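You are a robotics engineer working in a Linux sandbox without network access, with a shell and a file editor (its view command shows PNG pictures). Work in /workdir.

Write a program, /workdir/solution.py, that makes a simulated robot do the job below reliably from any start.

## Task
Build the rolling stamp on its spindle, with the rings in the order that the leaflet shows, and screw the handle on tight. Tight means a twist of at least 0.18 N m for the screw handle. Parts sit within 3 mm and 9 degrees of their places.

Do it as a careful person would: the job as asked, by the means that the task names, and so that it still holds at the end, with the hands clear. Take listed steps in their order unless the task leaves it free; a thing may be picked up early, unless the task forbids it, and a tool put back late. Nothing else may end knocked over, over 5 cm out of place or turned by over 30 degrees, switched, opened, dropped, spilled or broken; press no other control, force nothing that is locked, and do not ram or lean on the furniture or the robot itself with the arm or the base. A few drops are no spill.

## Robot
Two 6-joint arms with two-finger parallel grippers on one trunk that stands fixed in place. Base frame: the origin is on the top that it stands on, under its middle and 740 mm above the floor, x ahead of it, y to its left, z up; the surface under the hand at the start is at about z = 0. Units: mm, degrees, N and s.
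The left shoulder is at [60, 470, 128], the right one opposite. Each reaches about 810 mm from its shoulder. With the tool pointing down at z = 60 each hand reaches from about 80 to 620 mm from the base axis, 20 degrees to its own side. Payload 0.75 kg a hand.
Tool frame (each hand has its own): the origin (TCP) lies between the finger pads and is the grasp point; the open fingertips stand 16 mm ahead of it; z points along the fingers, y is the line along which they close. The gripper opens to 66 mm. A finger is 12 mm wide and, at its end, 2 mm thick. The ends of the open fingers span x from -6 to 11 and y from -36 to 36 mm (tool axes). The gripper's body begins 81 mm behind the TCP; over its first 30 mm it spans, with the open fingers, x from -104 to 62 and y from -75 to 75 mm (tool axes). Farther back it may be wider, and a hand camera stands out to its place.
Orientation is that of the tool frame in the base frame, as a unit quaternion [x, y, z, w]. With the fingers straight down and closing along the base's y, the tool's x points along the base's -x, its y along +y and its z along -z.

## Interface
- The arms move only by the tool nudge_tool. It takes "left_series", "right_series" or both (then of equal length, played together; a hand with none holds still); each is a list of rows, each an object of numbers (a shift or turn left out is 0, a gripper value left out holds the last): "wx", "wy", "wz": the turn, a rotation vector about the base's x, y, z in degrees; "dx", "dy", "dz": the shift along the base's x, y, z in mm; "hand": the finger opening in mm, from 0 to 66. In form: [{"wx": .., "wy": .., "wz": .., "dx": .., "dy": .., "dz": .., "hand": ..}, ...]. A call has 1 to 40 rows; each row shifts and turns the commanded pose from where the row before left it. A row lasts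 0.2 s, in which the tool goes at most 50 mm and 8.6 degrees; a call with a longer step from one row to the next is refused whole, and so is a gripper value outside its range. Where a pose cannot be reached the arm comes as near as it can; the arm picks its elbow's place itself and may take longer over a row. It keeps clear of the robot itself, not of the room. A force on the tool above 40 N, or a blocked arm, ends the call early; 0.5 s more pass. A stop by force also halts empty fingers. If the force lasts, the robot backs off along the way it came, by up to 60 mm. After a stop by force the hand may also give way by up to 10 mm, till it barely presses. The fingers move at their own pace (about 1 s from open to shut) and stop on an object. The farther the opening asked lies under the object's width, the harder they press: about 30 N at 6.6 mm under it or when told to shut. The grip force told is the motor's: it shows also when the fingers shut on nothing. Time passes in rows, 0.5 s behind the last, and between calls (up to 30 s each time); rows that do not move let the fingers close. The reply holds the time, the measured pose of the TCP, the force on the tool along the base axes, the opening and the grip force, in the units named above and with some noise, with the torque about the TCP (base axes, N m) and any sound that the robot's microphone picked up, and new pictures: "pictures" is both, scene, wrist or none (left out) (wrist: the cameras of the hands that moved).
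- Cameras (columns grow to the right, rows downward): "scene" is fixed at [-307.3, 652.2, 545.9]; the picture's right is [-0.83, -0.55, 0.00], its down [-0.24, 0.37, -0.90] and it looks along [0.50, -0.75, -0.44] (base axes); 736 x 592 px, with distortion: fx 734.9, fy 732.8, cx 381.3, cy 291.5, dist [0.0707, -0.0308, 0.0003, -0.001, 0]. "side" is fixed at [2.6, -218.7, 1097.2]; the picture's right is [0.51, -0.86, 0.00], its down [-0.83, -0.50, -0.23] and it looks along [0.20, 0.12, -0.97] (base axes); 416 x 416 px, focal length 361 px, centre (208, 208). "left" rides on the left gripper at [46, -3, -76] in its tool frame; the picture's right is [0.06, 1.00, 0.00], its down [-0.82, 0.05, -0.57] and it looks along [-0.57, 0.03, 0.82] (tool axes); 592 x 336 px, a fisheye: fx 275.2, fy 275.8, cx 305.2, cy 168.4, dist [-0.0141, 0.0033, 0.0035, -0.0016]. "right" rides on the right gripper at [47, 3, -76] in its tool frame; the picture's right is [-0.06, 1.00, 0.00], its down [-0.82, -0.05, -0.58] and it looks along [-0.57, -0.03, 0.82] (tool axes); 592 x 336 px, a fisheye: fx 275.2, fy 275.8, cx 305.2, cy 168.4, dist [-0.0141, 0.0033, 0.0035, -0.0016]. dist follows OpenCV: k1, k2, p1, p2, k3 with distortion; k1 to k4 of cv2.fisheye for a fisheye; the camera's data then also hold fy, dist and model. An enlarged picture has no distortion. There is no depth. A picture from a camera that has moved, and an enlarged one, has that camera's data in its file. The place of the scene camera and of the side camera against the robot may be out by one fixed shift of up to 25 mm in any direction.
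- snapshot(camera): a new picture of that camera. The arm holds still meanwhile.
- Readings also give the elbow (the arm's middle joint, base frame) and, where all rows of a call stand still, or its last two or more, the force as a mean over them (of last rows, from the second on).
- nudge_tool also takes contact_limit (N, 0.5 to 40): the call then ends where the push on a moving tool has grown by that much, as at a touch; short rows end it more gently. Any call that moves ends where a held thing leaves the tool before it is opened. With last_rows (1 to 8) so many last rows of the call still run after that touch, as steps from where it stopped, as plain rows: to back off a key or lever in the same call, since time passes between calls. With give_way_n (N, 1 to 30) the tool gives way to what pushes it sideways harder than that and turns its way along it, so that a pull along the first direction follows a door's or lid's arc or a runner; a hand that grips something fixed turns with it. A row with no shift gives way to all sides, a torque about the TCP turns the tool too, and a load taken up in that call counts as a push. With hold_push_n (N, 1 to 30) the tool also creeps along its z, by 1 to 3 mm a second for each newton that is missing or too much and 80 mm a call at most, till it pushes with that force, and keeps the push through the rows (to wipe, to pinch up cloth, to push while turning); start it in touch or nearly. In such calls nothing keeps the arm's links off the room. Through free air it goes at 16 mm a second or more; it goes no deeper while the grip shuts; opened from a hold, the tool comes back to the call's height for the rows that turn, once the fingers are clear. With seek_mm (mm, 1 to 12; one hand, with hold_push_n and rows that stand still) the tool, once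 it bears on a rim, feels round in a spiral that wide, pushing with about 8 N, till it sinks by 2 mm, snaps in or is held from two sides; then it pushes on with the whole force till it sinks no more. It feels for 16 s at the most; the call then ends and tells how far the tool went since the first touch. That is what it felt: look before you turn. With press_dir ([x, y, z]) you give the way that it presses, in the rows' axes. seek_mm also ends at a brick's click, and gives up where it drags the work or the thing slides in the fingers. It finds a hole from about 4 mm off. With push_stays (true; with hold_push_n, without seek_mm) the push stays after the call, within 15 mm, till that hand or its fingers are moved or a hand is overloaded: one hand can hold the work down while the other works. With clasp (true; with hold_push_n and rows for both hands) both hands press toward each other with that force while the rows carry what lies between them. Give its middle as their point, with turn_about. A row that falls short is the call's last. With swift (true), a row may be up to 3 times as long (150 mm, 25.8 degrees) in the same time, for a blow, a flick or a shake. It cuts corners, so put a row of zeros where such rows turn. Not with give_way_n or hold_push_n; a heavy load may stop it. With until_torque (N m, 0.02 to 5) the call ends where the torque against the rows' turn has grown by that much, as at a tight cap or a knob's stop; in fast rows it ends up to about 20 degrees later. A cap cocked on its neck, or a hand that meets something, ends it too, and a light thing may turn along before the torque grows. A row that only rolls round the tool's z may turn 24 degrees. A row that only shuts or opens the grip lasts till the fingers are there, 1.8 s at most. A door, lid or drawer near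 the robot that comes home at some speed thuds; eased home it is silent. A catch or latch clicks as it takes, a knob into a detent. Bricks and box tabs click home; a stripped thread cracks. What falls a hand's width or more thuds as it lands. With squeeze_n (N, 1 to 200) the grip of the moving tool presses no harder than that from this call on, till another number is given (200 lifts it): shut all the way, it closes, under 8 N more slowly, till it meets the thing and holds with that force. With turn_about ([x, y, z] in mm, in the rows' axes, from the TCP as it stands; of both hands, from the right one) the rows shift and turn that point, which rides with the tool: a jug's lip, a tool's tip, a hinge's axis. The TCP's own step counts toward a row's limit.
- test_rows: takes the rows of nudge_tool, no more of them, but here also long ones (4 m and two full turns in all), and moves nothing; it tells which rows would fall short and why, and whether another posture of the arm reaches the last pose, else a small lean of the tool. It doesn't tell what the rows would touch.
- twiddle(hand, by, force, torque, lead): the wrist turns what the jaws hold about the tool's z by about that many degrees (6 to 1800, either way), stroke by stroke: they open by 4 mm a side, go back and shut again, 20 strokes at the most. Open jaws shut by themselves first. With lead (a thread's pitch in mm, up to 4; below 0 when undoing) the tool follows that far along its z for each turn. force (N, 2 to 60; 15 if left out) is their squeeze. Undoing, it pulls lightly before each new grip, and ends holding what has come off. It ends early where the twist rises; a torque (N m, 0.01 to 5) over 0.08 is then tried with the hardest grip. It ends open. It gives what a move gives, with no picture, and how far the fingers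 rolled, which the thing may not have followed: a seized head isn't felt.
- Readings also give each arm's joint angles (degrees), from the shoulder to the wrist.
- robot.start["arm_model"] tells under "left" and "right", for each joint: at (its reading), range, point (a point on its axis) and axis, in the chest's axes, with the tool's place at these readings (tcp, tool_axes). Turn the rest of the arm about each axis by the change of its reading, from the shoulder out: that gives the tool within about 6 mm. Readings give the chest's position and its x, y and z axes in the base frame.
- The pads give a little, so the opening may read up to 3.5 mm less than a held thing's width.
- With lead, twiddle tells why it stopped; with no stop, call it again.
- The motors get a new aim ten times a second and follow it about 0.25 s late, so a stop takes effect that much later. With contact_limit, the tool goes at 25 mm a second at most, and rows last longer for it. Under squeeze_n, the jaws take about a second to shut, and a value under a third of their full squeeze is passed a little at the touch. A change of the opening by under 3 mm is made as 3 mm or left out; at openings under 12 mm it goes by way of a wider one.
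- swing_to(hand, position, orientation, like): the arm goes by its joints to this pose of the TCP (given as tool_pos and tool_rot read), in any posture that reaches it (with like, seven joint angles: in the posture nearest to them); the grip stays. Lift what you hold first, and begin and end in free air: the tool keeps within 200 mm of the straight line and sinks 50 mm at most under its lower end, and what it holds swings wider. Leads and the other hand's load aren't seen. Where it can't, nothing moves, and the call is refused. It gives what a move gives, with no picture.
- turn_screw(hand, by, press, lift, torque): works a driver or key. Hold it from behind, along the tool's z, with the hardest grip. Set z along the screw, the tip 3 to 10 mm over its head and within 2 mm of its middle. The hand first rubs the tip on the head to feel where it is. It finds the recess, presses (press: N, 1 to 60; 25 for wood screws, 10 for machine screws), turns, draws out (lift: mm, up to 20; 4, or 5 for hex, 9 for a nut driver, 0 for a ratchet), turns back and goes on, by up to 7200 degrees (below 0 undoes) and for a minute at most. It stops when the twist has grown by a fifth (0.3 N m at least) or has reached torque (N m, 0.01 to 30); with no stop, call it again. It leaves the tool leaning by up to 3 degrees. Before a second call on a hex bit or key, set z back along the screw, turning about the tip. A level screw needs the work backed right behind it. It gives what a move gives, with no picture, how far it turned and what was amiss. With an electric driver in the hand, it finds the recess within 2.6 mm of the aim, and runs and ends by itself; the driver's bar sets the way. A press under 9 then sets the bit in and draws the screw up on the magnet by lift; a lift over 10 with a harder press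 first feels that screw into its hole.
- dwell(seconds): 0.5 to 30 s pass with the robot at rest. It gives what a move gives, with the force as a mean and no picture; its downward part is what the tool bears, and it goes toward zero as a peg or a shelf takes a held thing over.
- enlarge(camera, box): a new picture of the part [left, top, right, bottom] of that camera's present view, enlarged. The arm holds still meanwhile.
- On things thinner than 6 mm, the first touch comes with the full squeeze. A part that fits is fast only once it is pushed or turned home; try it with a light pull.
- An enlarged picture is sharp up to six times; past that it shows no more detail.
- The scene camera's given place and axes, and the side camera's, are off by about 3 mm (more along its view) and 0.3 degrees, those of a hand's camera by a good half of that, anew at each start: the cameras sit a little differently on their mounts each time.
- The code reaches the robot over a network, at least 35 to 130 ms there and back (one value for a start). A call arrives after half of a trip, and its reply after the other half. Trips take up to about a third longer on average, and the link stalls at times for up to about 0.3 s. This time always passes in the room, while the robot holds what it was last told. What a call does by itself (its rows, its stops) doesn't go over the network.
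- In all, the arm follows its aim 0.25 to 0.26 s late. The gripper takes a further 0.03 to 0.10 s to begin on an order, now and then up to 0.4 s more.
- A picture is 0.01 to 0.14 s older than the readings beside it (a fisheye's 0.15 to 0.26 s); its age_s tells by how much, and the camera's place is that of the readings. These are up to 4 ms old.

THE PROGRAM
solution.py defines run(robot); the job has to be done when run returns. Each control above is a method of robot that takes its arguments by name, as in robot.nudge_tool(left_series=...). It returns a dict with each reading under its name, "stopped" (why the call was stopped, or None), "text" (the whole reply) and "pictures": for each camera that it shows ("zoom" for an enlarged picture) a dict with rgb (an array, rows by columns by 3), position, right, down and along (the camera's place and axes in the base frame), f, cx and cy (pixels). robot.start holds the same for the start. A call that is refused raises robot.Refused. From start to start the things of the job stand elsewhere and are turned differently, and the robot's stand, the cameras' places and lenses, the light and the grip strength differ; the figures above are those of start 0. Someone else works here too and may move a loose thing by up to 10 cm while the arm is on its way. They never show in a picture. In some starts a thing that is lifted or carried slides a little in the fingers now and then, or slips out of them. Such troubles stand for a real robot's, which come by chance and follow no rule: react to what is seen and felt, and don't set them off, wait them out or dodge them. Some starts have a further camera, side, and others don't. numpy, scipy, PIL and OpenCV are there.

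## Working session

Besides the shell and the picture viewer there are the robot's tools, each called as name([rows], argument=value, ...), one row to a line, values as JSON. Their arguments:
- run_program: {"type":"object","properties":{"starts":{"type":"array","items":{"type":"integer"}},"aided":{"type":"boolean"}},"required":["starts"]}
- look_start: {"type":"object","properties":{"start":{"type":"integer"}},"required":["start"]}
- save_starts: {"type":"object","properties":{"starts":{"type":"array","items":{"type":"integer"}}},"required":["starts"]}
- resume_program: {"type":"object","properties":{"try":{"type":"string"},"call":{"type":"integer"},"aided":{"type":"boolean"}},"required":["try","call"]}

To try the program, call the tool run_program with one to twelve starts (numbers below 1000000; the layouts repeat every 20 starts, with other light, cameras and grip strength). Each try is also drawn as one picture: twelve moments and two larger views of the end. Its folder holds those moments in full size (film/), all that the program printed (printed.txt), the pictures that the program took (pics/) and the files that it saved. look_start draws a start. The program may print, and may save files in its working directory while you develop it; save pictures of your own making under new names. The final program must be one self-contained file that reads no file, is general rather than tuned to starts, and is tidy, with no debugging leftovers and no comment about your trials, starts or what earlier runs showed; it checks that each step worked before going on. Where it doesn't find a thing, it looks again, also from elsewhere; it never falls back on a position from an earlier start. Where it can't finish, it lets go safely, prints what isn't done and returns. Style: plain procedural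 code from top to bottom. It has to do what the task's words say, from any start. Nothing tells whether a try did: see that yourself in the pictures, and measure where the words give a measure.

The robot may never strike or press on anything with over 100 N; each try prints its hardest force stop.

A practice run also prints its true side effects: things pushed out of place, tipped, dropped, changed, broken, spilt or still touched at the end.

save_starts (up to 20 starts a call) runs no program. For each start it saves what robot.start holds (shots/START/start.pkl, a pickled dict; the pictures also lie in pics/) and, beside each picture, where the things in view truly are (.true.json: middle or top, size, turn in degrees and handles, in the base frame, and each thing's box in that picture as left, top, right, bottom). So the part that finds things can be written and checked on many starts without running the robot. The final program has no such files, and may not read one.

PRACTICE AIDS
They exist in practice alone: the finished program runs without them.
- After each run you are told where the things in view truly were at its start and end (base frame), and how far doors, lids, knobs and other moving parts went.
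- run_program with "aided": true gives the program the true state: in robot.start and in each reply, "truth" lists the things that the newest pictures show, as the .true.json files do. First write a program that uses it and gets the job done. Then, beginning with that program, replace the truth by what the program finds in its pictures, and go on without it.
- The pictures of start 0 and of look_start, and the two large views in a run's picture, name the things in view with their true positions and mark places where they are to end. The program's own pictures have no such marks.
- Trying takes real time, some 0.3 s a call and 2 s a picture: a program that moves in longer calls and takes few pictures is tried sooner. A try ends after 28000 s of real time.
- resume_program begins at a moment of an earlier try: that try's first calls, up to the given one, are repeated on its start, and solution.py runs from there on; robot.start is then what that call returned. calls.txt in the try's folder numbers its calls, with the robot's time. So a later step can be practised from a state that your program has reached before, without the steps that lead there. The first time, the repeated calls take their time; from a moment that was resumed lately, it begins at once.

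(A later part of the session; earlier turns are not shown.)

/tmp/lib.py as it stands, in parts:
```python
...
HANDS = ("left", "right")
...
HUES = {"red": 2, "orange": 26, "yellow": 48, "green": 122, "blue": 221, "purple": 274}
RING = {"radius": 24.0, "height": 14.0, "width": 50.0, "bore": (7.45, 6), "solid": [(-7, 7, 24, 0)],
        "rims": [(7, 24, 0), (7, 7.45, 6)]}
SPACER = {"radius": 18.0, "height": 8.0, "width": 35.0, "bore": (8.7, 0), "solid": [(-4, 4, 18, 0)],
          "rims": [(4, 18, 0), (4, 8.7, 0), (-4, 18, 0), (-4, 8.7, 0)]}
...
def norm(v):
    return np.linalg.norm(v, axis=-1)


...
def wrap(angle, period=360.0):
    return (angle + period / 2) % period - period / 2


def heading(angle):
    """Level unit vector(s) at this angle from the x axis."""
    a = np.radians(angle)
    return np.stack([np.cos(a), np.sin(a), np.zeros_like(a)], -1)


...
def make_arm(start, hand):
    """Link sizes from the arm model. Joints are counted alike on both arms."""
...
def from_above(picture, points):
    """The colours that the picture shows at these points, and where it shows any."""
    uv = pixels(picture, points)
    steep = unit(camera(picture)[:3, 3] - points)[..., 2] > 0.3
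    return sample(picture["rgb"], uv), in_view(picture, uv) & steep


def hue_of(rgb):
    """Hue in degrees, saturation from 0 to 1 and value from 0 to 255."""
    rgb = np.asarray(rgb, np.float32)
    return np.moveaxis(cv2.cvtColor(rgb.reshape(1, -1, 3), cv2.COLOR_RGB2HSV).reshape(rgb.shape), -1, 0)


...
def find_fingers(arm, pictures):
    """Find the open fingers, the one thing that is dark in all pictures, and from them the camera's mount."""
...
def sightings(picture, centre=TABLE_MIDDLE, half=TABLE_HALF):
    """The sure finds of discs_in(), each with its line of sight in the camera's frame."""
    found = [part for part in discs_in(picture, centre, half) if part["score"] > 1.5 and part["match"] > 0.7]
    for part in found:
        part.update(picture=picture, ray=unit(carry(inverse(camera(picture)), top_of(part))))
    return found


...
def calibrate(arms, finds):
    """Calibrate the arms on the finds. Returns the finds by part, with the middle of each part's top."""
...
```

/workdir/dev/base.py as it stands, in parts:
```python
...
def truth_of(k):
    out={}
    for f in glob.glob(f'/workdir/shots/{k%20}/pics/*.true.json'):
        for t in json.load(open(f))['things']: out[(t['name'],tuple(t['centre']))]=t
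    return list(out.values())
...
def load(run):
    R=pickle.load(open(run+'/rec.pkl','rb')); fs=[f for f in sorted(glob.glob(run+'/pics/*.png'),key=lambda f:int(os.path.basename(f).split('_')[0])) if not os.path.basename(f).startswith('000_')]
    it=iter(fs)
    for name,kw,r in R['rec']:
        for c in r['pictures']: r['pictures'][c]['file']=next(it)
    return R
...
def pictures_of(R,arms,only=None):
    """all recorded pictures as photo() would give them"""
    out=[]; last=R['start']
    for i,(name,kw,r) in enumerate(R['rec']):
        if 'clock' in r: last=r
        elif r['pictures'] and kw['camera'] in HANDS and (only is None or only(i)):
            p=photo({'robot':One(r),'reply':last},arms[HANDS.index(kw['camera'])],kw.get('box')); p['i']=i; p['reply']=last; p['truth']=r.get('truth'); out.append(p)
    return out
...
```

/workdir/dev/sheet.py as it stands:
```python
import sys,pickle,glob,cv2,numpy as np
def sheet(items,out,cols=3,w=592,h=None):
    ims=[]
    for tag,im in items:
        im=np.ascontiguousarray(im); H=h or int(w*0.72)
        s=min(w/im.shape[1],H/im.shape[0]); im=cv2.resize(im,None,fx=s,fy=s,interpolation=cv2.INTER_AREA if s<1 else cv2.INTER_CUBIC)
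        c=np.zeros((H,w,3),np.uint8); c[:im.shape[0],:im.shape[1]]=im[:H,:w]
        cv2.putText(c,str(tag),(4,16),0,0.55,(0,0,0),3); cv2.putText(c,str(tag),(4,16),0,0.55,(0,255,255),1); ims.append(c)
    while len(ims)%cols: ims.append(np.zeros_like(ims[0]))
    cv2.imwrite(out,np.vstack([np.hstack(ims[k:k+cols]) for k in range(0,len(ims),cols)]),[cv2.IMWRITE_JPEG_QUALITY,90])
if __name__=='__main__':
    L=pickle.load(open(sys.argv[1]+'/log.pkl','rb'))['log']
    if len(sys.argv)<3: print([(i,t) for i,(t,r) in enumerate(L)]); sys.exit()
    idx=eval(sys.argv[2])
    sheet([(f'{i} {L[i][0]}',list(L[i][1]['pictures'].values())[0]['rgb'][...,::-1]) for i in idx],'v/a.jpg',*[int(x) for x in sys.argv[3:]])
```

run_program(starts=[400,401,406,408,409,412])

```text
start 400: the program ran to its end; ended at 1138 s after 645 calls; force stops 0; side effects: none; picture: runs/023_start400/film.png
truly, at the start (base frame, mm): red stamp ring middle [235.0, 255.0, 16.0], turned -90.0 degrees; white spacer middle [155.0, -120.0, 13.0], turned 90.0 degrees; blue stamp ring middle [155.0, 160.0, 16.0], turned -73.0 degrees; white spacer middle [141.0, -234.0, 13.0], turned -42.0 degrees; yellow stamp ring middle [345.0, 339.0, 16.0], turned -9.0 degrees; white spacer middle [235.0, -120.0, 13.0], turned 90.0 degrees; green stamp ring middle [235.0, 160.0, 16.0], turned -39.0 degrees; white spacer middle [-19.0, -99.0, 4.0], turned 100.0 degrees; orange stamp ring middle [155.0, 255.0, 16.0], turned -22.0 degrees; white spacer middle [358.0, 71.0, 13.0], turned -32.0 degrees; purple stamp ring middle [359.0, 209.0, 16.0], turned -67.0 degrees; screw handle middle [350.0, -283.0, 27.0], turned -75.0 degrees; stamp spindle middle [225.0, 20.0, 114.0], turned -90.0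 degrees; rolling stamp work board middle [265.0, 20.0, 25.0], turned -90.0 degrees; rolling stamp leaflet middle [546.0, 8.0, 133.0], turned -90.0 degrees
truly, at the end (base frame, mm): red stamp ring middle [225.0, 20.0, 86.0], turned 149.0 degrees; white spacer middle [225.0, 20.0, 119.0], turned 110.0 degrees; blue stamp ring middle [225.0, 20.0, 108.0], turned -90.0 degrees; white spacer middle [225.0, 20.0, 162.0], turned -154.0 degrees; yellow stamp ring middle [225.0, 21.0, 130.0], turned -149.0 degrees; white spacer middle [225.0, 21.0, 140.0], turned 56.0 degrees; green stamp ring middle [225.0, 21.0, 151.0], turned 31.0 degrees; white spacer middle [226.0, 21.0, 184.0], turned 140.0 degrees; orange stamp ring middle [225.0, 21.0, 173.0], turned 93.0 degrees; white spacer middle [225.0, 20.0, 97.0], turned -10.0 degrees; purple stamp ring middle [225.0, 21.0, 195.0], turned 30.0 degrees; screw handle middle [356.0, -37.0, 42.0], turned -119.0 degrees
test drop 33.3 [247.7, -102.9, 313.0]
Trouble: the right arm was stopped on its way: the held thing left the tool.
test drop 49.5 [225.9, 27.6, 235.7]
Trouble: the handle slipped out.
test drop 25.2 [332.4, 29.4, 93.7]
Trouble: the right arm was stopped on its way: the held thing left the tool.
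Trouble: the handle stands out of reach.
Trouble: the handle stands out of reach.
Trouble: the handle stands out of reach.
Not done (five tries failed). Still to go on the spindle: handle.

start 401: the program ran to its end; ended at 1362 s after 802 calls; force stops 0; side effects: none; picture: runs/023_start401/film.png
truly, at the start (base frame, mm): red stamp ring middle [235.0, 205.0, 16.0], turned -90.0 degrees; white spacer middle [155.0, -170.0, 13.0], turned 90.0 degrees; blue stamp ring middle [155.0, 110.0, 16.0], turned -73.0 degrees; white spacer middle [141.0, -266.0, 13.0], turned 67.0 degrees; yellow stamp ring middle [357.0, 259.0, 16.0], turned 19.0 degrees; white spacer middle [48.0, -143.0, 4.0], turned -133.0 degrees; green stamp ring middle [235.0, 110.0, 16.0], turned -39.0 degrees; white spacer middle [235.0, -265.0, 13.0], turned 90.0 degrees; orange stamp ring middle [153.0, 261.0, 16.0], turned -105.0 degrees; white spacer middle [389.0, -206.0, 13.0], turned 45.0 degrees; purple stamp ring middle [379.0, -127.0, 16.0], turned 122.0 degrees; screw handle middle [252.0, -370.0, 23.0], turned -57.0 degrees; stamp spindle middle [225.0, -30.0, 114.0], turned -90.0 degrees; rolling stamp work board middle [265.0, -30.0, 25.0], turned -90.0 degrees; rolling stamp leaflet middle [540.0, -30.0, 133.0], turned -90.0 degrees
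truly, at the end (base frame, mm): red stamp ring middle [225.0, -30.0, 86.0], turned 26.0 degrees; white spacer middle [224.0, -30.0, 119.0], turned -153.0 degrees; blue stamp ring middle [225.0, -30.0, 108.0], turned 26.0 degrees; white spacer middle [225.0, -30.0, 185.0], turned -180.0 degrees; yellow stamp ring middle [225.0, -30.0, 130.0], turned -154.0 degrees; white spacer middle [224.0, -30.0, 97.0], turned -117.0 degrees; green stamp ring middle [225.0, -30.0, 152.0], turned 86.0 degrees; white spacer middle [225.0, -31.0, 141.0], turned -136.0 degrees; orange stamp ring middle [225.0, -30.0, 174.0], turned 145.0 degrees; white spacer middle [225.0, -30.0, 163.0], turned -158.0 degrees; purple stamp ring middle [225.0, -30.0, 196.0], turned -95.0 degrees; screw handle middle [225.0, -30.0, 236.0], turned 139.0 degrees
test drop 49.2 [212.9, 10.9, 313.1]
Trouble: the left arm was stopped on its way: the held thing left the tool.
test drop 49.2 [149.0, 249.5, 75.3]
Trouble: the orange slipped out.
test drop 49.2 [146.7, 251.8, 74.9]
Trouble: the orange slipped out.
test drop 24.8 [257.5, -359.2, 72.1]
Trouble: the handle slipped out.
The handle is tight, with 0.41 N m.
The stamp is built.

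start 406: the program ran to its end; ended at 1189 s after 695 calls; force stops 0; side effects: none; picture: runs/023_start406/film.png
truly, at the start (base frame, mm): red stamp ring middle [335.0, 255.0, 16.0], turned -90.0 degrees; white spacer middle [255.0, -120.0, 13.0], turned 90.0 degrees; blue stamp ring middle [266.0, 329.0, 16.0], turned -19.0 degrees; white spacer middle [161.0, -218.0, 4.0], turned 39.0 degrees; yellow stamp ring middle [424.0, 317.0, 16.0], turned -14.0 degrees; white spacer middle [335.0, -120.0, 13.0], turned 90.0 degrees; green stamp ring middle [335.0, 160.0, 16.0], turned -39.0 degrees; white spacer middle [365.0, -246.0, 13.0], turned 46.0 degrees; orange stamp ring middle [132.0, 306.0, 7.0], turned 116.0 degrees; white spacer middle [476.0, 62.0, 13.0], turned 130.0 degrees; purple stamp ring middle [467.0, 162.0, 16.0], turned 102.0 degrees; screw handle middle [442.0, -243.0, 27.0], turned -91.0 degrees; stamp spindle middle [325.0, 20.0, 114.0], turned -90.0 degrees; rolling stamp work board middle [365.0, 20.0, 25.0], turned -90.0 degrees; rolling stamp leaflet middle [641.0, -52.0, 133.0], turned -89.0 degrees
truly, at the end (base frame, mm): red stamp ring middle [326.0, 20.0, 86.0], turned 150.0 degrees; white spacer middle [326.0, 20.0, 97.0], turned 111.0 degrees; blue stamp ring middle [326.0, 20.0, 108.0], turned 30.0 degrees; white spacer middle [325.0, 20.0, 184.0], turned -125.0 degrees; yellow stamp ring middle [325.0, 20.0, 130.0], turned -150.0 degrees; white spacer middle [326.0, 20.0, 119.0], turned -30.0 degrees; green stamp ring middle [325.0, 21.0, 151.0], turned 90.0 degrees; white spacer middle [325.0, 20.0, 162.0], turned 126.0 degrees; orange stamp ring middle [325.0, 21.0, 173.0], turned -150.0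 degrees; white spacer middle [325.0, 21.0, 140.0], turned 129.0 degrees; purple stamp ring middle [325.0, 21.0, 195.0], turned 150.0 degrees; screw handle middle [416.0, -220.0, 26.0], turned -38.0 degrees
test drop 33.4 [302.4, -26.9, 307.7]
Trouble: the right arm was stopped on its way: the held thing left the tool.
test drop 33.2 [324.8, 9.9, 261.7]
Trouble: the spacer is not seen in the fingers.
test drop 24.7 [398.8, -174.6, 167.0]
Trouble: the right arm was stopped on its way: the held thing left the tool.
Trouble: no way to grip the handle.
Trouble: no way to grip the handle.
Trouble: no way to grip the handle.
Trouble: no way to grip the handle.
Not done (five tries failed). Still to go on the spindle: handle.

start 408: the program ran to its end; ended at 448 s after 225 calls; force stops 0; side effects: none; picture: runs/023_start408/film.png
truly, at the start (base frame, mm): red stamp ring middle [335.0, 155.0, 16.0], turned -90.0 degrees; white spacer middle [255.0, -220.0, 13.0], turned 90.0 degrees; blue stamp ring middle [255.0, 60.0, 16.0], turned -73.0 degrees; white spacer middle [190.0, -284.0, 9.0], turned 175.0 degrees; yellow stamp ring middle [470.0, 214.0, 16.0], turned 105.0 degrees; white spacer middle [335.0, -220.0, 13.0], turned 90.0 degrees; green stamp ring middle [335.0, 60.0, 16.0], turned -39.0 degrees; white spacer middle [267.0, -332.0, 13.0], turned -136.0 degrees; orange stamp ring middle [224.0, 218.0, 16.0], turned -3.0 degrees; white spacer middle [473.0, -69.0, 13.0], turned 166.0 degrees; purple stamp ring middle [463.0, 53.0, 16.0], turned 59.0 degrees; screw handle middle [488.0, -303.0, 27.0], turned 5.0 degrees; stamp spindle middle [325.0, -80.0, 114.0], turned -90.0 degrees; rolling stamp work board middle [365.0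, -80.0, 25.0], turned -90.0 degrees; rolling stamp leaflet middle [640.0, -80.0, 133.0], turned -90.0 degrees
truly, at the end (base frame, mm): red stamp ring middle [335.0, 155.0, 16.0], turned -90.0 degrees; white spacer middle [255.0, -220.0, 13.0], turned 90.0 degrees; blue stamp ring middle [255.0, 60.0, 16.0], turned -73.0 degrees; white spacer middle [190.0, -284.0, 9.0], turned 175.0 degrees; yellow stamp ring middle [470.0, 214.0, 16.0], turned 105.0 degrees; white spacer middle [335.0, -220.0, 13.0], turned 90.0 degrees; green stamp ring middle [335.0, 60.0, 16.0], turned -39.0 degrees; white spacer middle [267.0, -332.0, 13.0], turned -136.0 degrees; orange stamp ring middle [224.0, 218.0, 16.0], turned -3.0 degrees; white spacer middle [473.0, -69.0, 13.0], turned 166.0 degrees; purple stamp ring middle [463.0, 53.0, 16.0], turned 59.0 degrees; screw handle middle [488.0, -303.0, 27.0], turned 5.0 degrees; stamp spindle middle [325.0, -80.0, 114.0], turned -90.0 degrees; rolling stamp work board middle [365.0, -80.0, 25.0], turned -90.0 degrees
Trouble: the spindle's stand was not found.
Trouble: the spindle's stand was not found.
Trouble: the spindle's stand was not found.
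Trouble: the spindle's stand was not found.
Trouble: the spindle's stand was not found.
Not done (five tries failed). Still to go on the spindle: rings and spacers, handle.

start 409: the program ran to its end; ended at 984 s after 572 calls; force stops 0; side effects: none; picture: runs/023_start409/film.png
truly, at the start (base frame, mm): red stamp ring middle [285.0, 205.0, 16.0], turned -90.0 degrees; white spacer middle [205.0, -170.0, 13.0], turned 90.0 degrees; blue stamp ring middle [205.0, 110.0, 16.0], turned -73.0 degrees; white spacer middle [139.0, -182.0, 9.0], turned 165.0 degrees; yellow stamp ring middle [416.0, 242.0, 16.0], turned 90.0 degrees; white spacer middle [285.0, -170.0, 13.0], turned 90.0 degrees; green stamp ring middle [285.0, 110.0, 16.0], turned -39.0 degrees; white spacer middle [33.0, -162.0, 4.0], turned -52.0 degrees; orange stamp ring middle [205.0, 205.0, 16.0], turned -22.0 degrees; white spacer middle [439.0, -134.0, 13.0], turned 158.0 degrees; purple stamp ring middle [441.0, 67.0, 16.0], turned 54.0 degrees; screw handle middle [357.0, -292.0, 27.0], turned 135.0 degrees; stamp spindle middle [275.0, -30.0, 114.0], turned -90.0 degrees; rolling stamp work board middle [315.0, -30.0, 25.0], turned -90.0 degrees; rolling stamp leaflet middle [590.0, -30.0, 133.0], turned -90.0 degrees
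truly, at the end (base frame, mm): red stamp ring middle [275.0, -30.0, 86.0], turned 26.0 degrees; white spacer middle [275.0, -30.0, 163.0], turned -158.0 degrees; blue stamp ring middle [275.0, -30.0, 108.0], turned -94.0 degrees; white spacer middle [276.0, -30.0, 119.0], turned 41.0 degrees; yellow stamp ring middle [275.0, -30.0, 130.0], turned -32.0 degrees; white spacer middle [275.0, -30.0, 141.0], turned -33.0 degrees; green stamp ring middle [275.0, -30.0, 152.0], turned -34.0 degrees; white spacer middle [274.0, -30.0, 97.0], turned -37.0 degrees; orange stamp ring middle [275.0, -30.0, 174.0], turned -154.0 degrees; white spacer middle [275.0, -30.0, 185.0], turned -106.0 degrees; purple stamp ring middle [276.0, -30.0, 196.0], turned -34.0 degrees; screw handle middle [275.0, -30.0, 236.0], turned 130.0 degrees; stamp spindle middle [275.0, -30.0, 114.0], turned -93.0 degrees
test drop 48.8 [289.3, 208.9, 71.6]
Trouble: the red slipped out.
test drop 34.5 [440.7, -135.9, 56.2]
Trouble: the spacer slipped out.
The handle is tight, with 0.40 N m.
The stamp is built.

start 412: the program ran to its end; ended at 1161 s after 669 calls; force stops 0; side effects: none; picture: runs/023_start412/film.png
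truly, at the start (base frame, mm): red stamp ring middle [235.0, 255.0, 16.0], turned -90.0 degrees; white spacer middle [155.0, -120.0, 13.0], turned 90.0 degrees; blue stamp ring middle [155.0, 160.0, 16.0], turned -73.0 degrees; white spacer middle [131.0, -216.0, 13.0], turned -91.0 degrees; yellow stamp ring middle [358.0, 299.0, 16.0], turned 68.0 degrees; white spacer middle [235.0, -120.0, 13.0], turned 90.0 degrees; green stamp ring middle [235.0, 160.0, 16.0], turned -39.0 degrees; white spacer middle [43.0, -133.0, 4.0], turned -43.0 degrees; orange stamp ring middle [155.0, 255.0, 16.0], turned -22.0 degrees; white spacer middle [373.0, -181.0, 13.0], turned -53.0 degrees; purple stamp ring middle [340.0, 97.0, 16.0], turned -89.0 degrees; screw handle middle [242.0, -289.0, 22.0], turned -163.0 degrees; stamp spindle middle [225.0, 20.0, 114.0], turned -90.0 degrees; rolling stamp work board middle [265.0, 20.0, 25.0], turned -90.0 degrees; rolling stamp leaflet middle [543.0, 3.0, 133.0], turned -90.0 degrees
truly, at the end (base frame, mm): red stamp ring middle [225.0, 20.0, 86.0], turned 150.0 degrees; white spacer middle [226.0, 20.0, 119.0], turned 112.0 degrees; blue stamp ring middle [226.0, 20.0, 108.0], turned -89.0 degrees; white spacer middle [225.0, 21.0, 162.0], turned 146.0 degrees; yellow stamp ring middle [225.0, 20.0, 130.0], turned 151.0 degrees; white spacer middle [226.0, 20.0, 140.0], turned -31.0 degrees; green stamp ring middle [225.0, 20.0, 151.0], turned 91.0 degrees; white spacer middle [225.0, 20.0, 184.0], turned -168.0 degrees; orange stamp ring middle [225.0, 20.0, 173.0], turned 90.0 degrees; white spacer middle [225.0, 20.0, 97.0], turned 107.0 degrees; purple stamp ring middle [225.0, 21.0, 195.0], turned 30.0 degrees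; screw handle middle [247.0, -82.0, 26.0], turned 138.0 degrees
test drop 49.0 [216.3, 14.0, 236.1]
test drop 49.0 [154.2, 247.6, 60.3]
Trouble: the orange slipped out.
test drop 28.5 [345.4, 124.0, 72.5]
test drop 25.3 [228.3, 0.8, 296.5]
Trouble: the left arm was stopped on its way: the held thing left the tool.
Trouble: no way to grip the handle.
Trouble: no way to grip the handle.
Trouble: no way to grip the handle.
Trouble: no way to grip the handle.
Not done (five tries failed). Still to go on the spindle: handle.
```

```bash
cd /workdir && cut -c1-260 runs/023_start408/log.txt | head -12; grep -h "  stand\| stand " runs/02[012]_*/log.txt | awk '{print $NF}' | cut -c1-4 | sort | tr '\n' ' '; python3 - <<'E'
import sys; sys.path.insert(0,'/workdir/dev')
from sheet import sheet
import glob,cv2,os
fs=sorted(glob.glob('/workdir/runs/023_start408/pics/*.png'),key=lambda f:int(os.path.basename(f).split('_')[0]))
fs=[f for f in fs if not os.path.basename(f).startswith('000')][:20]
sheet([(os.path.basename(f),cv2.imread(f)) for f in fs[2:18:2]+fs[-1:]],'/workdir/v/a.jpg',3,500,284)
E
```

```text
  23   42.2 fingers 1.0 [-2.19 -1.09  2.04]
  44   78.7 fingers 1.0 [0.88 1.17 0.59]
  44   78.7 adjust 11 80 median 0.16 out 0 [-1.27  0.42 -0.17  3.95 -0.55  2.12  0.39  0.26 -0.39 -0.06 -0.03  0.02 -0.77 -1.83 -0.    0.4  -0.49 -0.  ] [ 0.48 -0.15  0.05 -1.48 -0.16 -0.31  0.22  0.31  0.25  0.08  0.13 -0.    0.77  1.83  0.69 -0.03  0.06  0. 
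  44   78.7 stand [ 160.78 -369.51   -0.03] 0.17136812411847674
  44   78.7 TROUBLE the spindle's stand was not found
  89  171.2 adjust 11 83 median 0.17 out 0 [-1.26  0.48 -0.15  3.96 -0.58  2.12  0.18  0.17 -0.33 -0.06  0.    0.02 -0.76 -2.23  1.05  0.42 -0.43 -0.  ] [ 0.48 -0.1   0.19 -1.51 -0.24 -0.29  0.22  0.33  0.01  0.03  0.13 -0.    0.76  2.23  0.89  0.05  0.07  0. 
  89  171.2 stand [ 162.04 -367.     -0.02] 0.18629032258064515
  89  171.2 TROUBLE the spindle's stand was not found
 133  258.6 adjust 11 85 median 0.14 out 0 [-1.28  0.33 -0.07  3.98 -0.61  2.12  0.25  0.14 -0.33 -0.06  0.    0.02 -0.78 -2.16  0.27  0.45 -0.43 -0.  ] [ 0.47 -0.09  0.14 -1.5  -0.17 -0.33  0.14  0.37  0.08  0.03  0.08 -0.    0.78  2.16  1.31  0.02  0.13  0. 
 133  258.6 stand [ 163.21 -372.68    0.04] 0.1839080459770115
 133  258.6 TROUBLE the spindle's stand was not found
 177  346.4 adjust 11 79 median 0.13 out 0 [-1.26  0.36 -0.1   3.95 -0.56  2.1   0.23  0.05 -0.24 -0.08 -0.01  0.02 -0.76 -2.44  0.38  0.44 -0.41 -0.  ] [ 0.48 -0.11  0.16 -1.49 -0.16 -0.3   0.16  0.36 -0.05  0.04  0.1  -0.    0.76  2.44  0.5   0.03  0.05  0. 
0.60 0.62 0.75 0.76 0.76 0.78 0.78 0.78 0.78 0.78 0.78 0.78 0.79 0.79 0.79 0.79 0.79 0.79 0.79 0.79 0.80 0.80 0.80 0.80 0.81 0.81 0.81 0.81 
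```

View /workdir/v/a.jpg

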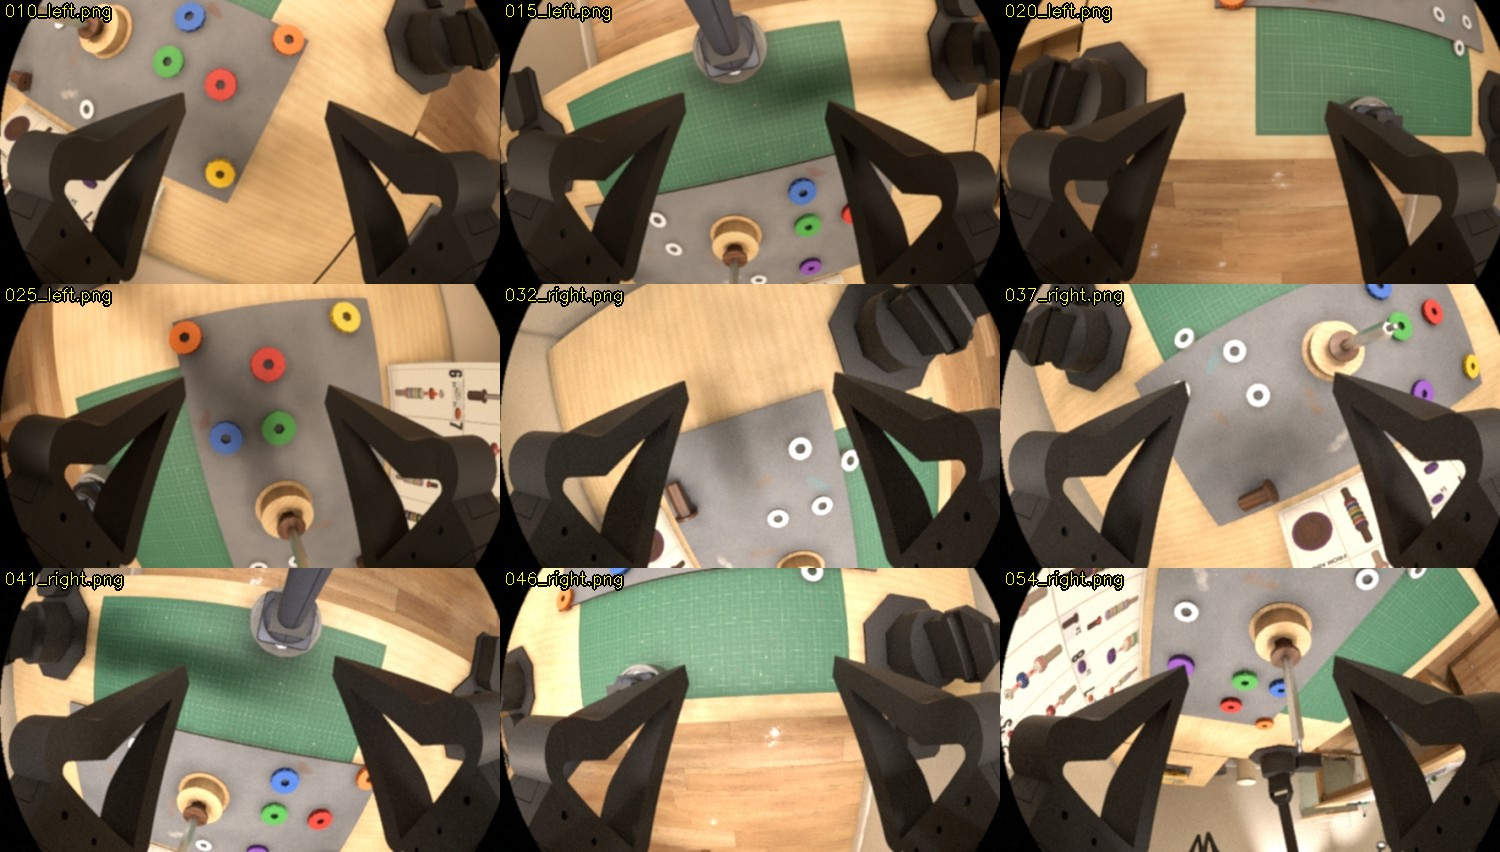

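```bash
cd /workdir && cat > dev/t25.py <<'E'
exec(open('/workdir/dev/base.py').read())
note=lambda *a:None
from multiprocessing import Pool
def survey_of(run):
    R=load(run); st={**R['start'],'pictures':{}}; arms=[make_arm(st,h) for h in HANDS]
    n=[i for i,(nm,kw,r) in enumerate(R['rec']) if nm=='snapshot'][:20]
    P=pictures_of(R,arms,lambda i:i in n and i<47)
    for a in arms: find_fingers(a,[p for p in P if p['arm'] is a])
    finds=[f for p in P for f in sightings(p)]
    G=calibrate(arms,finds)
    return R,arms,P,G
def job(run):
    R,arms,P,G=survey_of(run)
    pickle.dump((arms,P,G),open('/tmp/sv_%s.pkl'%os.path.basename(run),'wb'))
    return run
if __name__=='__main__':
    runs=[r for r in sorted(glob.glob('runs/02[0-9]_*')+glob.glob('runs/011_*')+glob.glob('runs/019_*')) if not os.path.exists('/tmp/sv_%s.pkl'%os.path.basename(r))]
    with Pool(min(8,os.cpu_count())) as p: print(len(p.map(job,runs)))
E
nproc; free -g | head -2; df -h /tmp | tail -1; time python3 dev/t25.py
```

```text
2
               total        used        free      shared  buff/cache   available
Mem:               3           0           3           0           0           3
/dev/vda        252G  3.6G   78G   5% /
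46
real	5m55.600s
user	11m36.626s
sys	0m4.974s
```

```bash
cd /workdir && cat > dev/t26.py <<'E'
exec(open('/workdir/dev/base.py').read())
note=lambda *a:None
for f in sorted(glob.glob('/tmp/sv_*.pkl')):
    arms,P,G=pickle.load(open(f,'rb')); k=int(f.split('start')[1][:-4])
    sp=[t for t in truth_of(k) if 'spindle' in t['name']][0]['centre']
    pts=np.r_[sp[:2],9]+heading(np.arange(0,360,10.))[:,None]*np.array([70,80,90.])[:,None]
    s=''
    for a in arms:
        V=[from_above(p,pts) for p in P if p['arm'] is a]; g=np.median(np.concatenate([c[m] for c,m in V]),0)
        F=[x for gr,_ in G for x in gr if x['picture']['arm'] is a]
        sat=[hue_of(x['colour'])[1] for x in F if x['shape'] is SPACER]; rs=[hue_of(x['colour'])[1] for x in F if x['shape'] is RING]
        dh=[wrap(hue_of(x['colour'])[0]-HUES[x['name']]) for x in F if x['shape'] is RING]
        s+=' | g %3.0f r/g %.2f b/g %.2f sp %.2f rg %.2f dh %3.0f %3.0f'%(g[1],g[0]/g[1],g[2]/g[1],max(sat,default=0),min(rs,default=1),min(dh,default=0),max(dh,default=0))
    print('%3d'%k,len(G),s)
E
python3 dev/t26.py
```

```text
 20 11  | g 156 r/g 1.01 b/g 0.95 sp 0.00 rg 1.00 dh   0   0 | g 162 r/g 1.02 b/g 0.97 sp 0.00 rg 1.00 dh   0   0
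 21 11  | g 146 r/g 1.01 b/g 1.04 sp 0.00 rg 1.00 dh   0   0 | g 150 r/g 1.00 b/g 1.04 sp 0.00 rg 1.00 dh   0   0
 22 11  | g 138 r/g 1.09 b/g 0.94 sp 0.00 rg 1.00 dh   0   0 | g 157 r/g 1.03 b/g 0.96 sp 0.00 rg 1.00 dh   0   0
 23 11  | g 138 r/g 1.06 b/g 0.96 sp 0.00 rg 1.00 dh   0   0 | g 133 r/g 1.00 b/g 0.99 sp 0.00 rg 1.00 dh   0   0
 24 11  | g 132 r/g 0.98 b/g 1.05 sp 0.00 rg 1.00 dh   0   0 | g 136 r/g 1.02 b/g 1.03 sp 0.00 rg 1.00 dh   0   0
 25 11  | g 143 r/g 1.06 b/g 0.98 sp 0.00 rg 1.00 dh   0   0 | g 145 r/g 0.99 b/g 1.01 sp 0.00 rg 1.00 dh   0   0
 26 11  | g 137 r/g 1.04 b/g 0.96 sp 0.00 rg 1.00 dh   0   0 | g 126 r/g 1.05 b/g 0.95 sp 0.00 rg 1.00 dh   0   0
 27 11  | g 130 r/g 1.08 b/g 0.92 sp 0.00 rg 1.00 dh   0   0 | g 135 r/g 1.04 b/g 0.95 sp 0.00 rg 1.00 dh   0   0
 28 11  | g 106 r/g 1.07 b/g 0.91 sp 0.00 rg 1.00 dh   0   0 | g 109 r/g 1.04 b/g 0.93 sp 0.00 rg 1.00 dh   0   0
 29 11  | g 138 r/g 0.88 b/g 1.09 sp 0.00 rg 1.00 dh   0   0 | g 123 r/g 0.97 b/g 1.05 sp 0.00 rg 1.00 dh   0   0
 41 11  | g 123 r/g 1.06 b/g 0.97 sp 0.00 rg 1.00 dh   0   0 | g 125 r/g 1.04 b/g 0.99 sp 0.00 rg 1.00 dh   0   0
 46 11  | g 169 r/g 1.01 b/g 1.00 sp 0.00 rg 1.00 dh   0   0 | g 141 r/g 1.06 b/g 0.97 sp 0.00 rg 1.00 dh   0   0
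 48 11  | g 110 r/g 1.04 b/g 0.95 sp 0.00 rg 1.00 dh   0   0 | g 112 r/g 1.03 b/g 0.94 sp 0.00 rg 1.00 dh   0   0
 49 11  | g 144 r/g 1.06 b/g 0.98 sp 0.00 rg 1.00 dh   0   0 | g 144 r/g 1.03 b/g 1.01 sp 0.00 rg 1.00 dh   0   0
103 11  | g 166 r/g 0.96 b/g 0.99 sp 0.00 rg 1.00 dh   0   0 | g 154 r/g 1.06 b/g 0.95 sp 0.00 rg 1.00 dh   0   0
106 11  | g 132 r/g 1.04 b/g 0.96 sp 0.00 rg 1.00 dh   0   0 | g 135 r/g 1.00 b/g 0.99 sp 0.00 rg 1.00 dh   0   0
109 11  | g 112 r/g 1.06 b/g 0.95 sp 0.00 rg 1.00 dh   0   0 | g 127 r/g 1.05 b/g 0.95 sp 0.00 rg 1.00 dh   0   0
113 11  | g 156 r/g 1.03 b/g 0.99 sp 0.00 rg 1.00 dh   0   0 | g 152 r/g 1.01 b/g 1.03 sp 0.00 rg 1.00 dh   0   0
200 11  | g 146 r/g 1.06 b/g 0.94 sp 0.00 rg 1.00 dh   0   0 | g 146 r/g 1.11 b/g 0.89 sp 0.00 rg 1.00 dh   0   0
201 11  | g 139 r/g 1.01 b/g 0.97 sp 0.00 rg 1.00 dh   0   0 | g 115 r/g 1.08 b/g 0.94 sp 0.00 rg 1.00 dh   0   0
202 11  | g 114 r/g 1.09 b/g 0.93 sp 0.00 rg 1.00 dh   0   0 | g 109 r/g 1.07 b/g 0.93 sp 0.00 rg 1.00 dh   0   0
204 11  | g 119 r/g 1.03 b/g 1.00 sp 0.00 rg 1.00 dh   0   0 | g 117 r/g 1.06 b/g 0.96 sp 0.00 rg 1.00 dh   0   0
205 11  | g 155 r/g 1.05 b/g 0.96 sp 0.00 rg 1.00 dh   0   0 | g 192 r/g 1.06 b/g 0.97 sp 0.00 rg 1.00 dh   0   0
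206 11  | g 139 r/g 0.97 b/g 1.02 sp 0.00 rg 1.00 dh   0   0 | g 136 r/g 1.00 b/g 0.98 sp 0.00 rg 1.00 dh   0   0
207 11  | g 123 r/g 1.01 b/g 0.96 sp 0.00 rg 1.00 dh   0   0 | g 135 r/g 1.01 b/g 0.98 sp 0.00 rg 1.00 dh   0   0
208 11  | g 133 r/g 1.05 b/g 0.97 sp 0.00 rg 1.00 dh   0   0 | g 142 r/g 1.06 b/g 0.95 sp 0.00 rg 1.00 dh   0   0
210 11  | g 136 r/g 1.05 b/g 0.91 sp 0.00 rg 1.00 dh   0   0 | g 121 r/g 1.08 b/g 0.86 sp 0.00 rg 1.00 dh   0   0
218 11  | g 144 r/g 1.06 b/g 0.94 sp 0.00 rg 1.00 dh   0   0 | g 154 r/g 1.07 b/g 0.96 sp 0.00 rg 1.00 dh   0   0
301 11  | g 136 r/g 0.99 b/g 1.00 sp 0.00 rg 1.00 dh   0   0 | g 151 r/g 1.00 b/g 0.98 sp 0.00 rg 1.00 dh   0   0
303 11  | g 156 r/g 1.01 b/g 0.95 sp 0.00 rg 1.00 dh   0   0 | g 148 r/g 1.04 b/g 0.94 sp 0.00 rg 1.00 dh   0   0
306 11  | g 121 r/g 1.05 b/g 0.98 sp 0.00 rg 1.00 dh   0   0 | g 141 r/g 1.04 b/g 0.96 sp 0.00 rg 1.00 dh   0   0
309 11  | g 118 r/g 1.02 b/g 0.95 sp 0.00 rg 1.00 dh   0   0 | g 118 r/g 1.03 b/g 0.95 sp 0.00 rg 1.00 dh   0   0
311 11  | g 168 r/g 1.01 b/g 1.01 sp 0.00 rg 1.00 dh   0   0 | g 156 r/g 0.98 b/g 1.02 sp 0.00 rg 1.00 dh   0   0
312 11  | g 131 r/g 1.06 b/g 1.01 sp 0.00 rg 1.00 dh   0   0 | g 137 r/g 1.02 b/g 1.03 sp 0.00 rg 1.00 dh   0   0
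313 11  | g 124 r/g 1.02 b/g 1.00 sp 0.00 rg 1.00 dh   0   0 | g 117 r/g 1.03 b/g 0.99 sp 0.00 rg 1.00 dh   0   0
314 11  | g 166 r/g 0.95 b/g 1.04 sp 0.00 rg 1.00 dh   0   0 | g 137 r/g 0.96 b/g 1.03 sp 0.00 rg 1.00 dh   0   0
315 11  | g 154 r/g 1.09 b/g 0.95 sp 0.00 rg 1.00 dh   0   0 | g 154 r/g 1.04 b/g 0.98 sp 0.00 rg 1.00 dh   0   0
316 11  | g 119 r/g 1.04 b/g 0.95 sp 0.00 rg 1.00 dh   0   0 | g 131 r/g 1.05 b/g 0.95 sp 0.00 rg 1.00 dh   0   0
317 11  | g 147 r/g 1.03 b/g 0.99 sp 0.00 rg 1.00 dh   0   0 | g 141 r/g 1.00 b/g 0.99 sp 0.00 rg 1.00 dh   0   0
319 11  | g 145 r/g 1.08 b/g 0.93 sp 0.00 rg 1.00 dh   0   0 | g 141 r/g 1.08 b/g 0.93 sp 0.00 rg 1.00 dh   0   0
400 11  | g 141 r/g 1.03 b/g 0.93 sp 0.00 rg 1.00 dh   0   0 | g 152 r/g 1.02 b/g 0.94 sp 0.00 rg 1.00 dh   0   0
401 11  | g 114 r/g 1.07 b/g 0.95 sp 0.00 rg 1.00 dh   0   0 | g 118 r/g 1.06 b/g 0.95 sp 0.00 rg 1.00 dh   0   0
406 11  | g 133 r/g 1.04 b/g 0.96 sp 0.00 rg 1.00 dh   0   0 | g 126 r/g 1.11 b/g 0.93 sp 0.00 rg 1.00 dh   0   0
408 11  | g 141 r/g 1.12 b/g 0.90 sp 0.00 rg 1.00 dh   0   0 | g 166 r/g 1.07 b/g 0.95 sp 0.00 rg 1.00 dh   0   0
409 11  | g 121 r/g 1.02 b/g 0.97 sp 0.00 rg 1.00 dh   0   0 | g 123 r/g 1.03 b/g 0.99 sp 0.00 rg 1.00 dh   0   0
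412 11  | g 134 r/g 0.98 b/g 0.98 sp 0.00 rg 1.00 dh   0   0 | g 132 r/g 1.02 b/g 0.97 sp 0.00 rg 1.00 dh   0   0
```

```bash
cd /workdir && cat >> dev/base.py <<'E'
def load_sv(f):
    arms,P,G=pickle.load(open(f,'rb'))
    for g,_ in G:
        for x in g: x['shape']=RING if x['shape']['radius']==24 else SPACER
    return arms,P,G
E
cat > dev/t26.py <<'E'
exec(open('/workdir/dev/base.py').read())
note=lambda *a:None
S=[];Rg={n:[] for n in HUES}
for f in sorted(glob.glob('/tmp/sv_*.pkl')):
    arms,P,G=load_sv(f); k=int(f.split('start')[1][:-4])
    sp=[t for t in truth_of(k) if 'spindle' in t['name']][0]['centre']
    pts=np.r_[sp[:2],9]+heading(np.arange(0,360,10.))[:,None]*np.array([70,80,90.])[:,None]
    for a in arms:
        V=[from_above(p,pts) for p in P if p['arm'] is a]; g=np.median(np.concatenate([c[m] for c,m in V]),0); gain=g.mean()/g
        for gr,top in G:
            name=min(truth_of(k),key=lambda t:norm(np.array(t['centre'][:2])-top[:2]))['name'].split()[0]
            for x in gr:
                if x['picture']['arm'] is a: (S if name=='white' else Rg[name]).append(np.r_[hue_of(x['colour']),hue_of(x['colour']*gain)])
for n,v in [('spacer',S)]+list(Rg.items()):
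    v=np.array(v)
    if n!='spacer': v[:,[0,3]]=wrap(v[:,[0,3]]-HUES[n])
    print(n,len(v),'min',v.min(0),'max',v.max(0))
E
python3 dev/t26.py
```

```text
spacer 2123 min [  0.53   0.   120.06   0.67   0.   112.02] max [358.61   0.29 254.99 358.11   0.2  285.75]
red 441 min [ -2.76   0.54 143.97   0.76   0.56 138.87] max [  4.66   0.76 254.22   2.86   0.72 262.75]
orange 431 min [ -6.05   0.48 134.31  -4.5    0.46 127.66] max [ 12.15   0.85 254.79  15.89   0.83 284.67]
yellow 292 min [ -6.29   0.5  168.26  -3.95   0.48 159.58] max [ 11.75   0.85 254.84  18.19   0.82 267.79]
green 500 min [-17.85   0.41  99.63  -4.75   0.4   98.72] max [ 13.94   0.56 248.89   0.64   0.5  250.89]
blue 421 min [-4.76  0.44 82.58 -4.99  0.46 87.57] max [  3.17   0.69 253.66   1.94   0.64 263.62]
purple 397 min [-15.12   0.41 106.31  -5.3    0.43 109.87] max [ 20.09   0.56 254.3    1.79   0.54 265.01]
```

```bash
cd /workdir && cat >> dev/t26.py <<'E'
for n in ('orange','yellow'):
    v=np.array(Rg[n])
    for lo,hi in ((0,230),(230,245),(245,250),(250,253),(253,256)):
        m=(v[:,2]>=lo)&(v[:,2]<hi); print(n,lo,hi,m.sum(),np.percentile(v[m,0],[0,5,50,95,100]))
E
python3 dev/t26.py | tail -10; for n in orange yellow spacer; do grep -h "seated $n" runs/02[0-3]_*/log.txt | sed 's/.*\[\(.*\)\]$/\1/' | python3 -c "
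import sys,numpy as np
v=np.array([[float(x) for x in l.split()] for l in sys.stdin]); print('$n',len(v),v.min(0),v.max(0))"; done
```

```text
orange 0 230 129 [19.95 20.96 24.08 27.92 29.51]
orange 230 245 107 [22.54 23.01 25.43 29.28 32.01]
orange 245 250 40 [23.82 24.04 25.37 28.28 29.26]
orange 250 253 28 [22.75 23.11 25.06 27.5  34.38]
orange 253 256 127 [22.94 24.25 27.65 32.97 38.15]
yellow 0 230 87 [41.71 42.71 44.95 51.41 53.99]
yellow 230 245 89 [41.71 42.68 45.8  51.97 58.68]
yellow 245 250 35 [43.21 43.84 48.25 53.67 56.5 ]
yellow 250 253 24 [43.43 43.67 48.43 55.81 56.77]
yellow 253 256 57 [44.7  46.38 50.7  59.12 59.75]
orange 31 [ 20.39   0.72 133.09] [ 25.33   0.84 215.39]
yellow 31 [ 40.71   0.74 125.89] [ 48.7    0.84 214.95]
spacer 161 [4.330e+00 3.000e-02 9.127e+01] [127.11   0.81 231.19]
```

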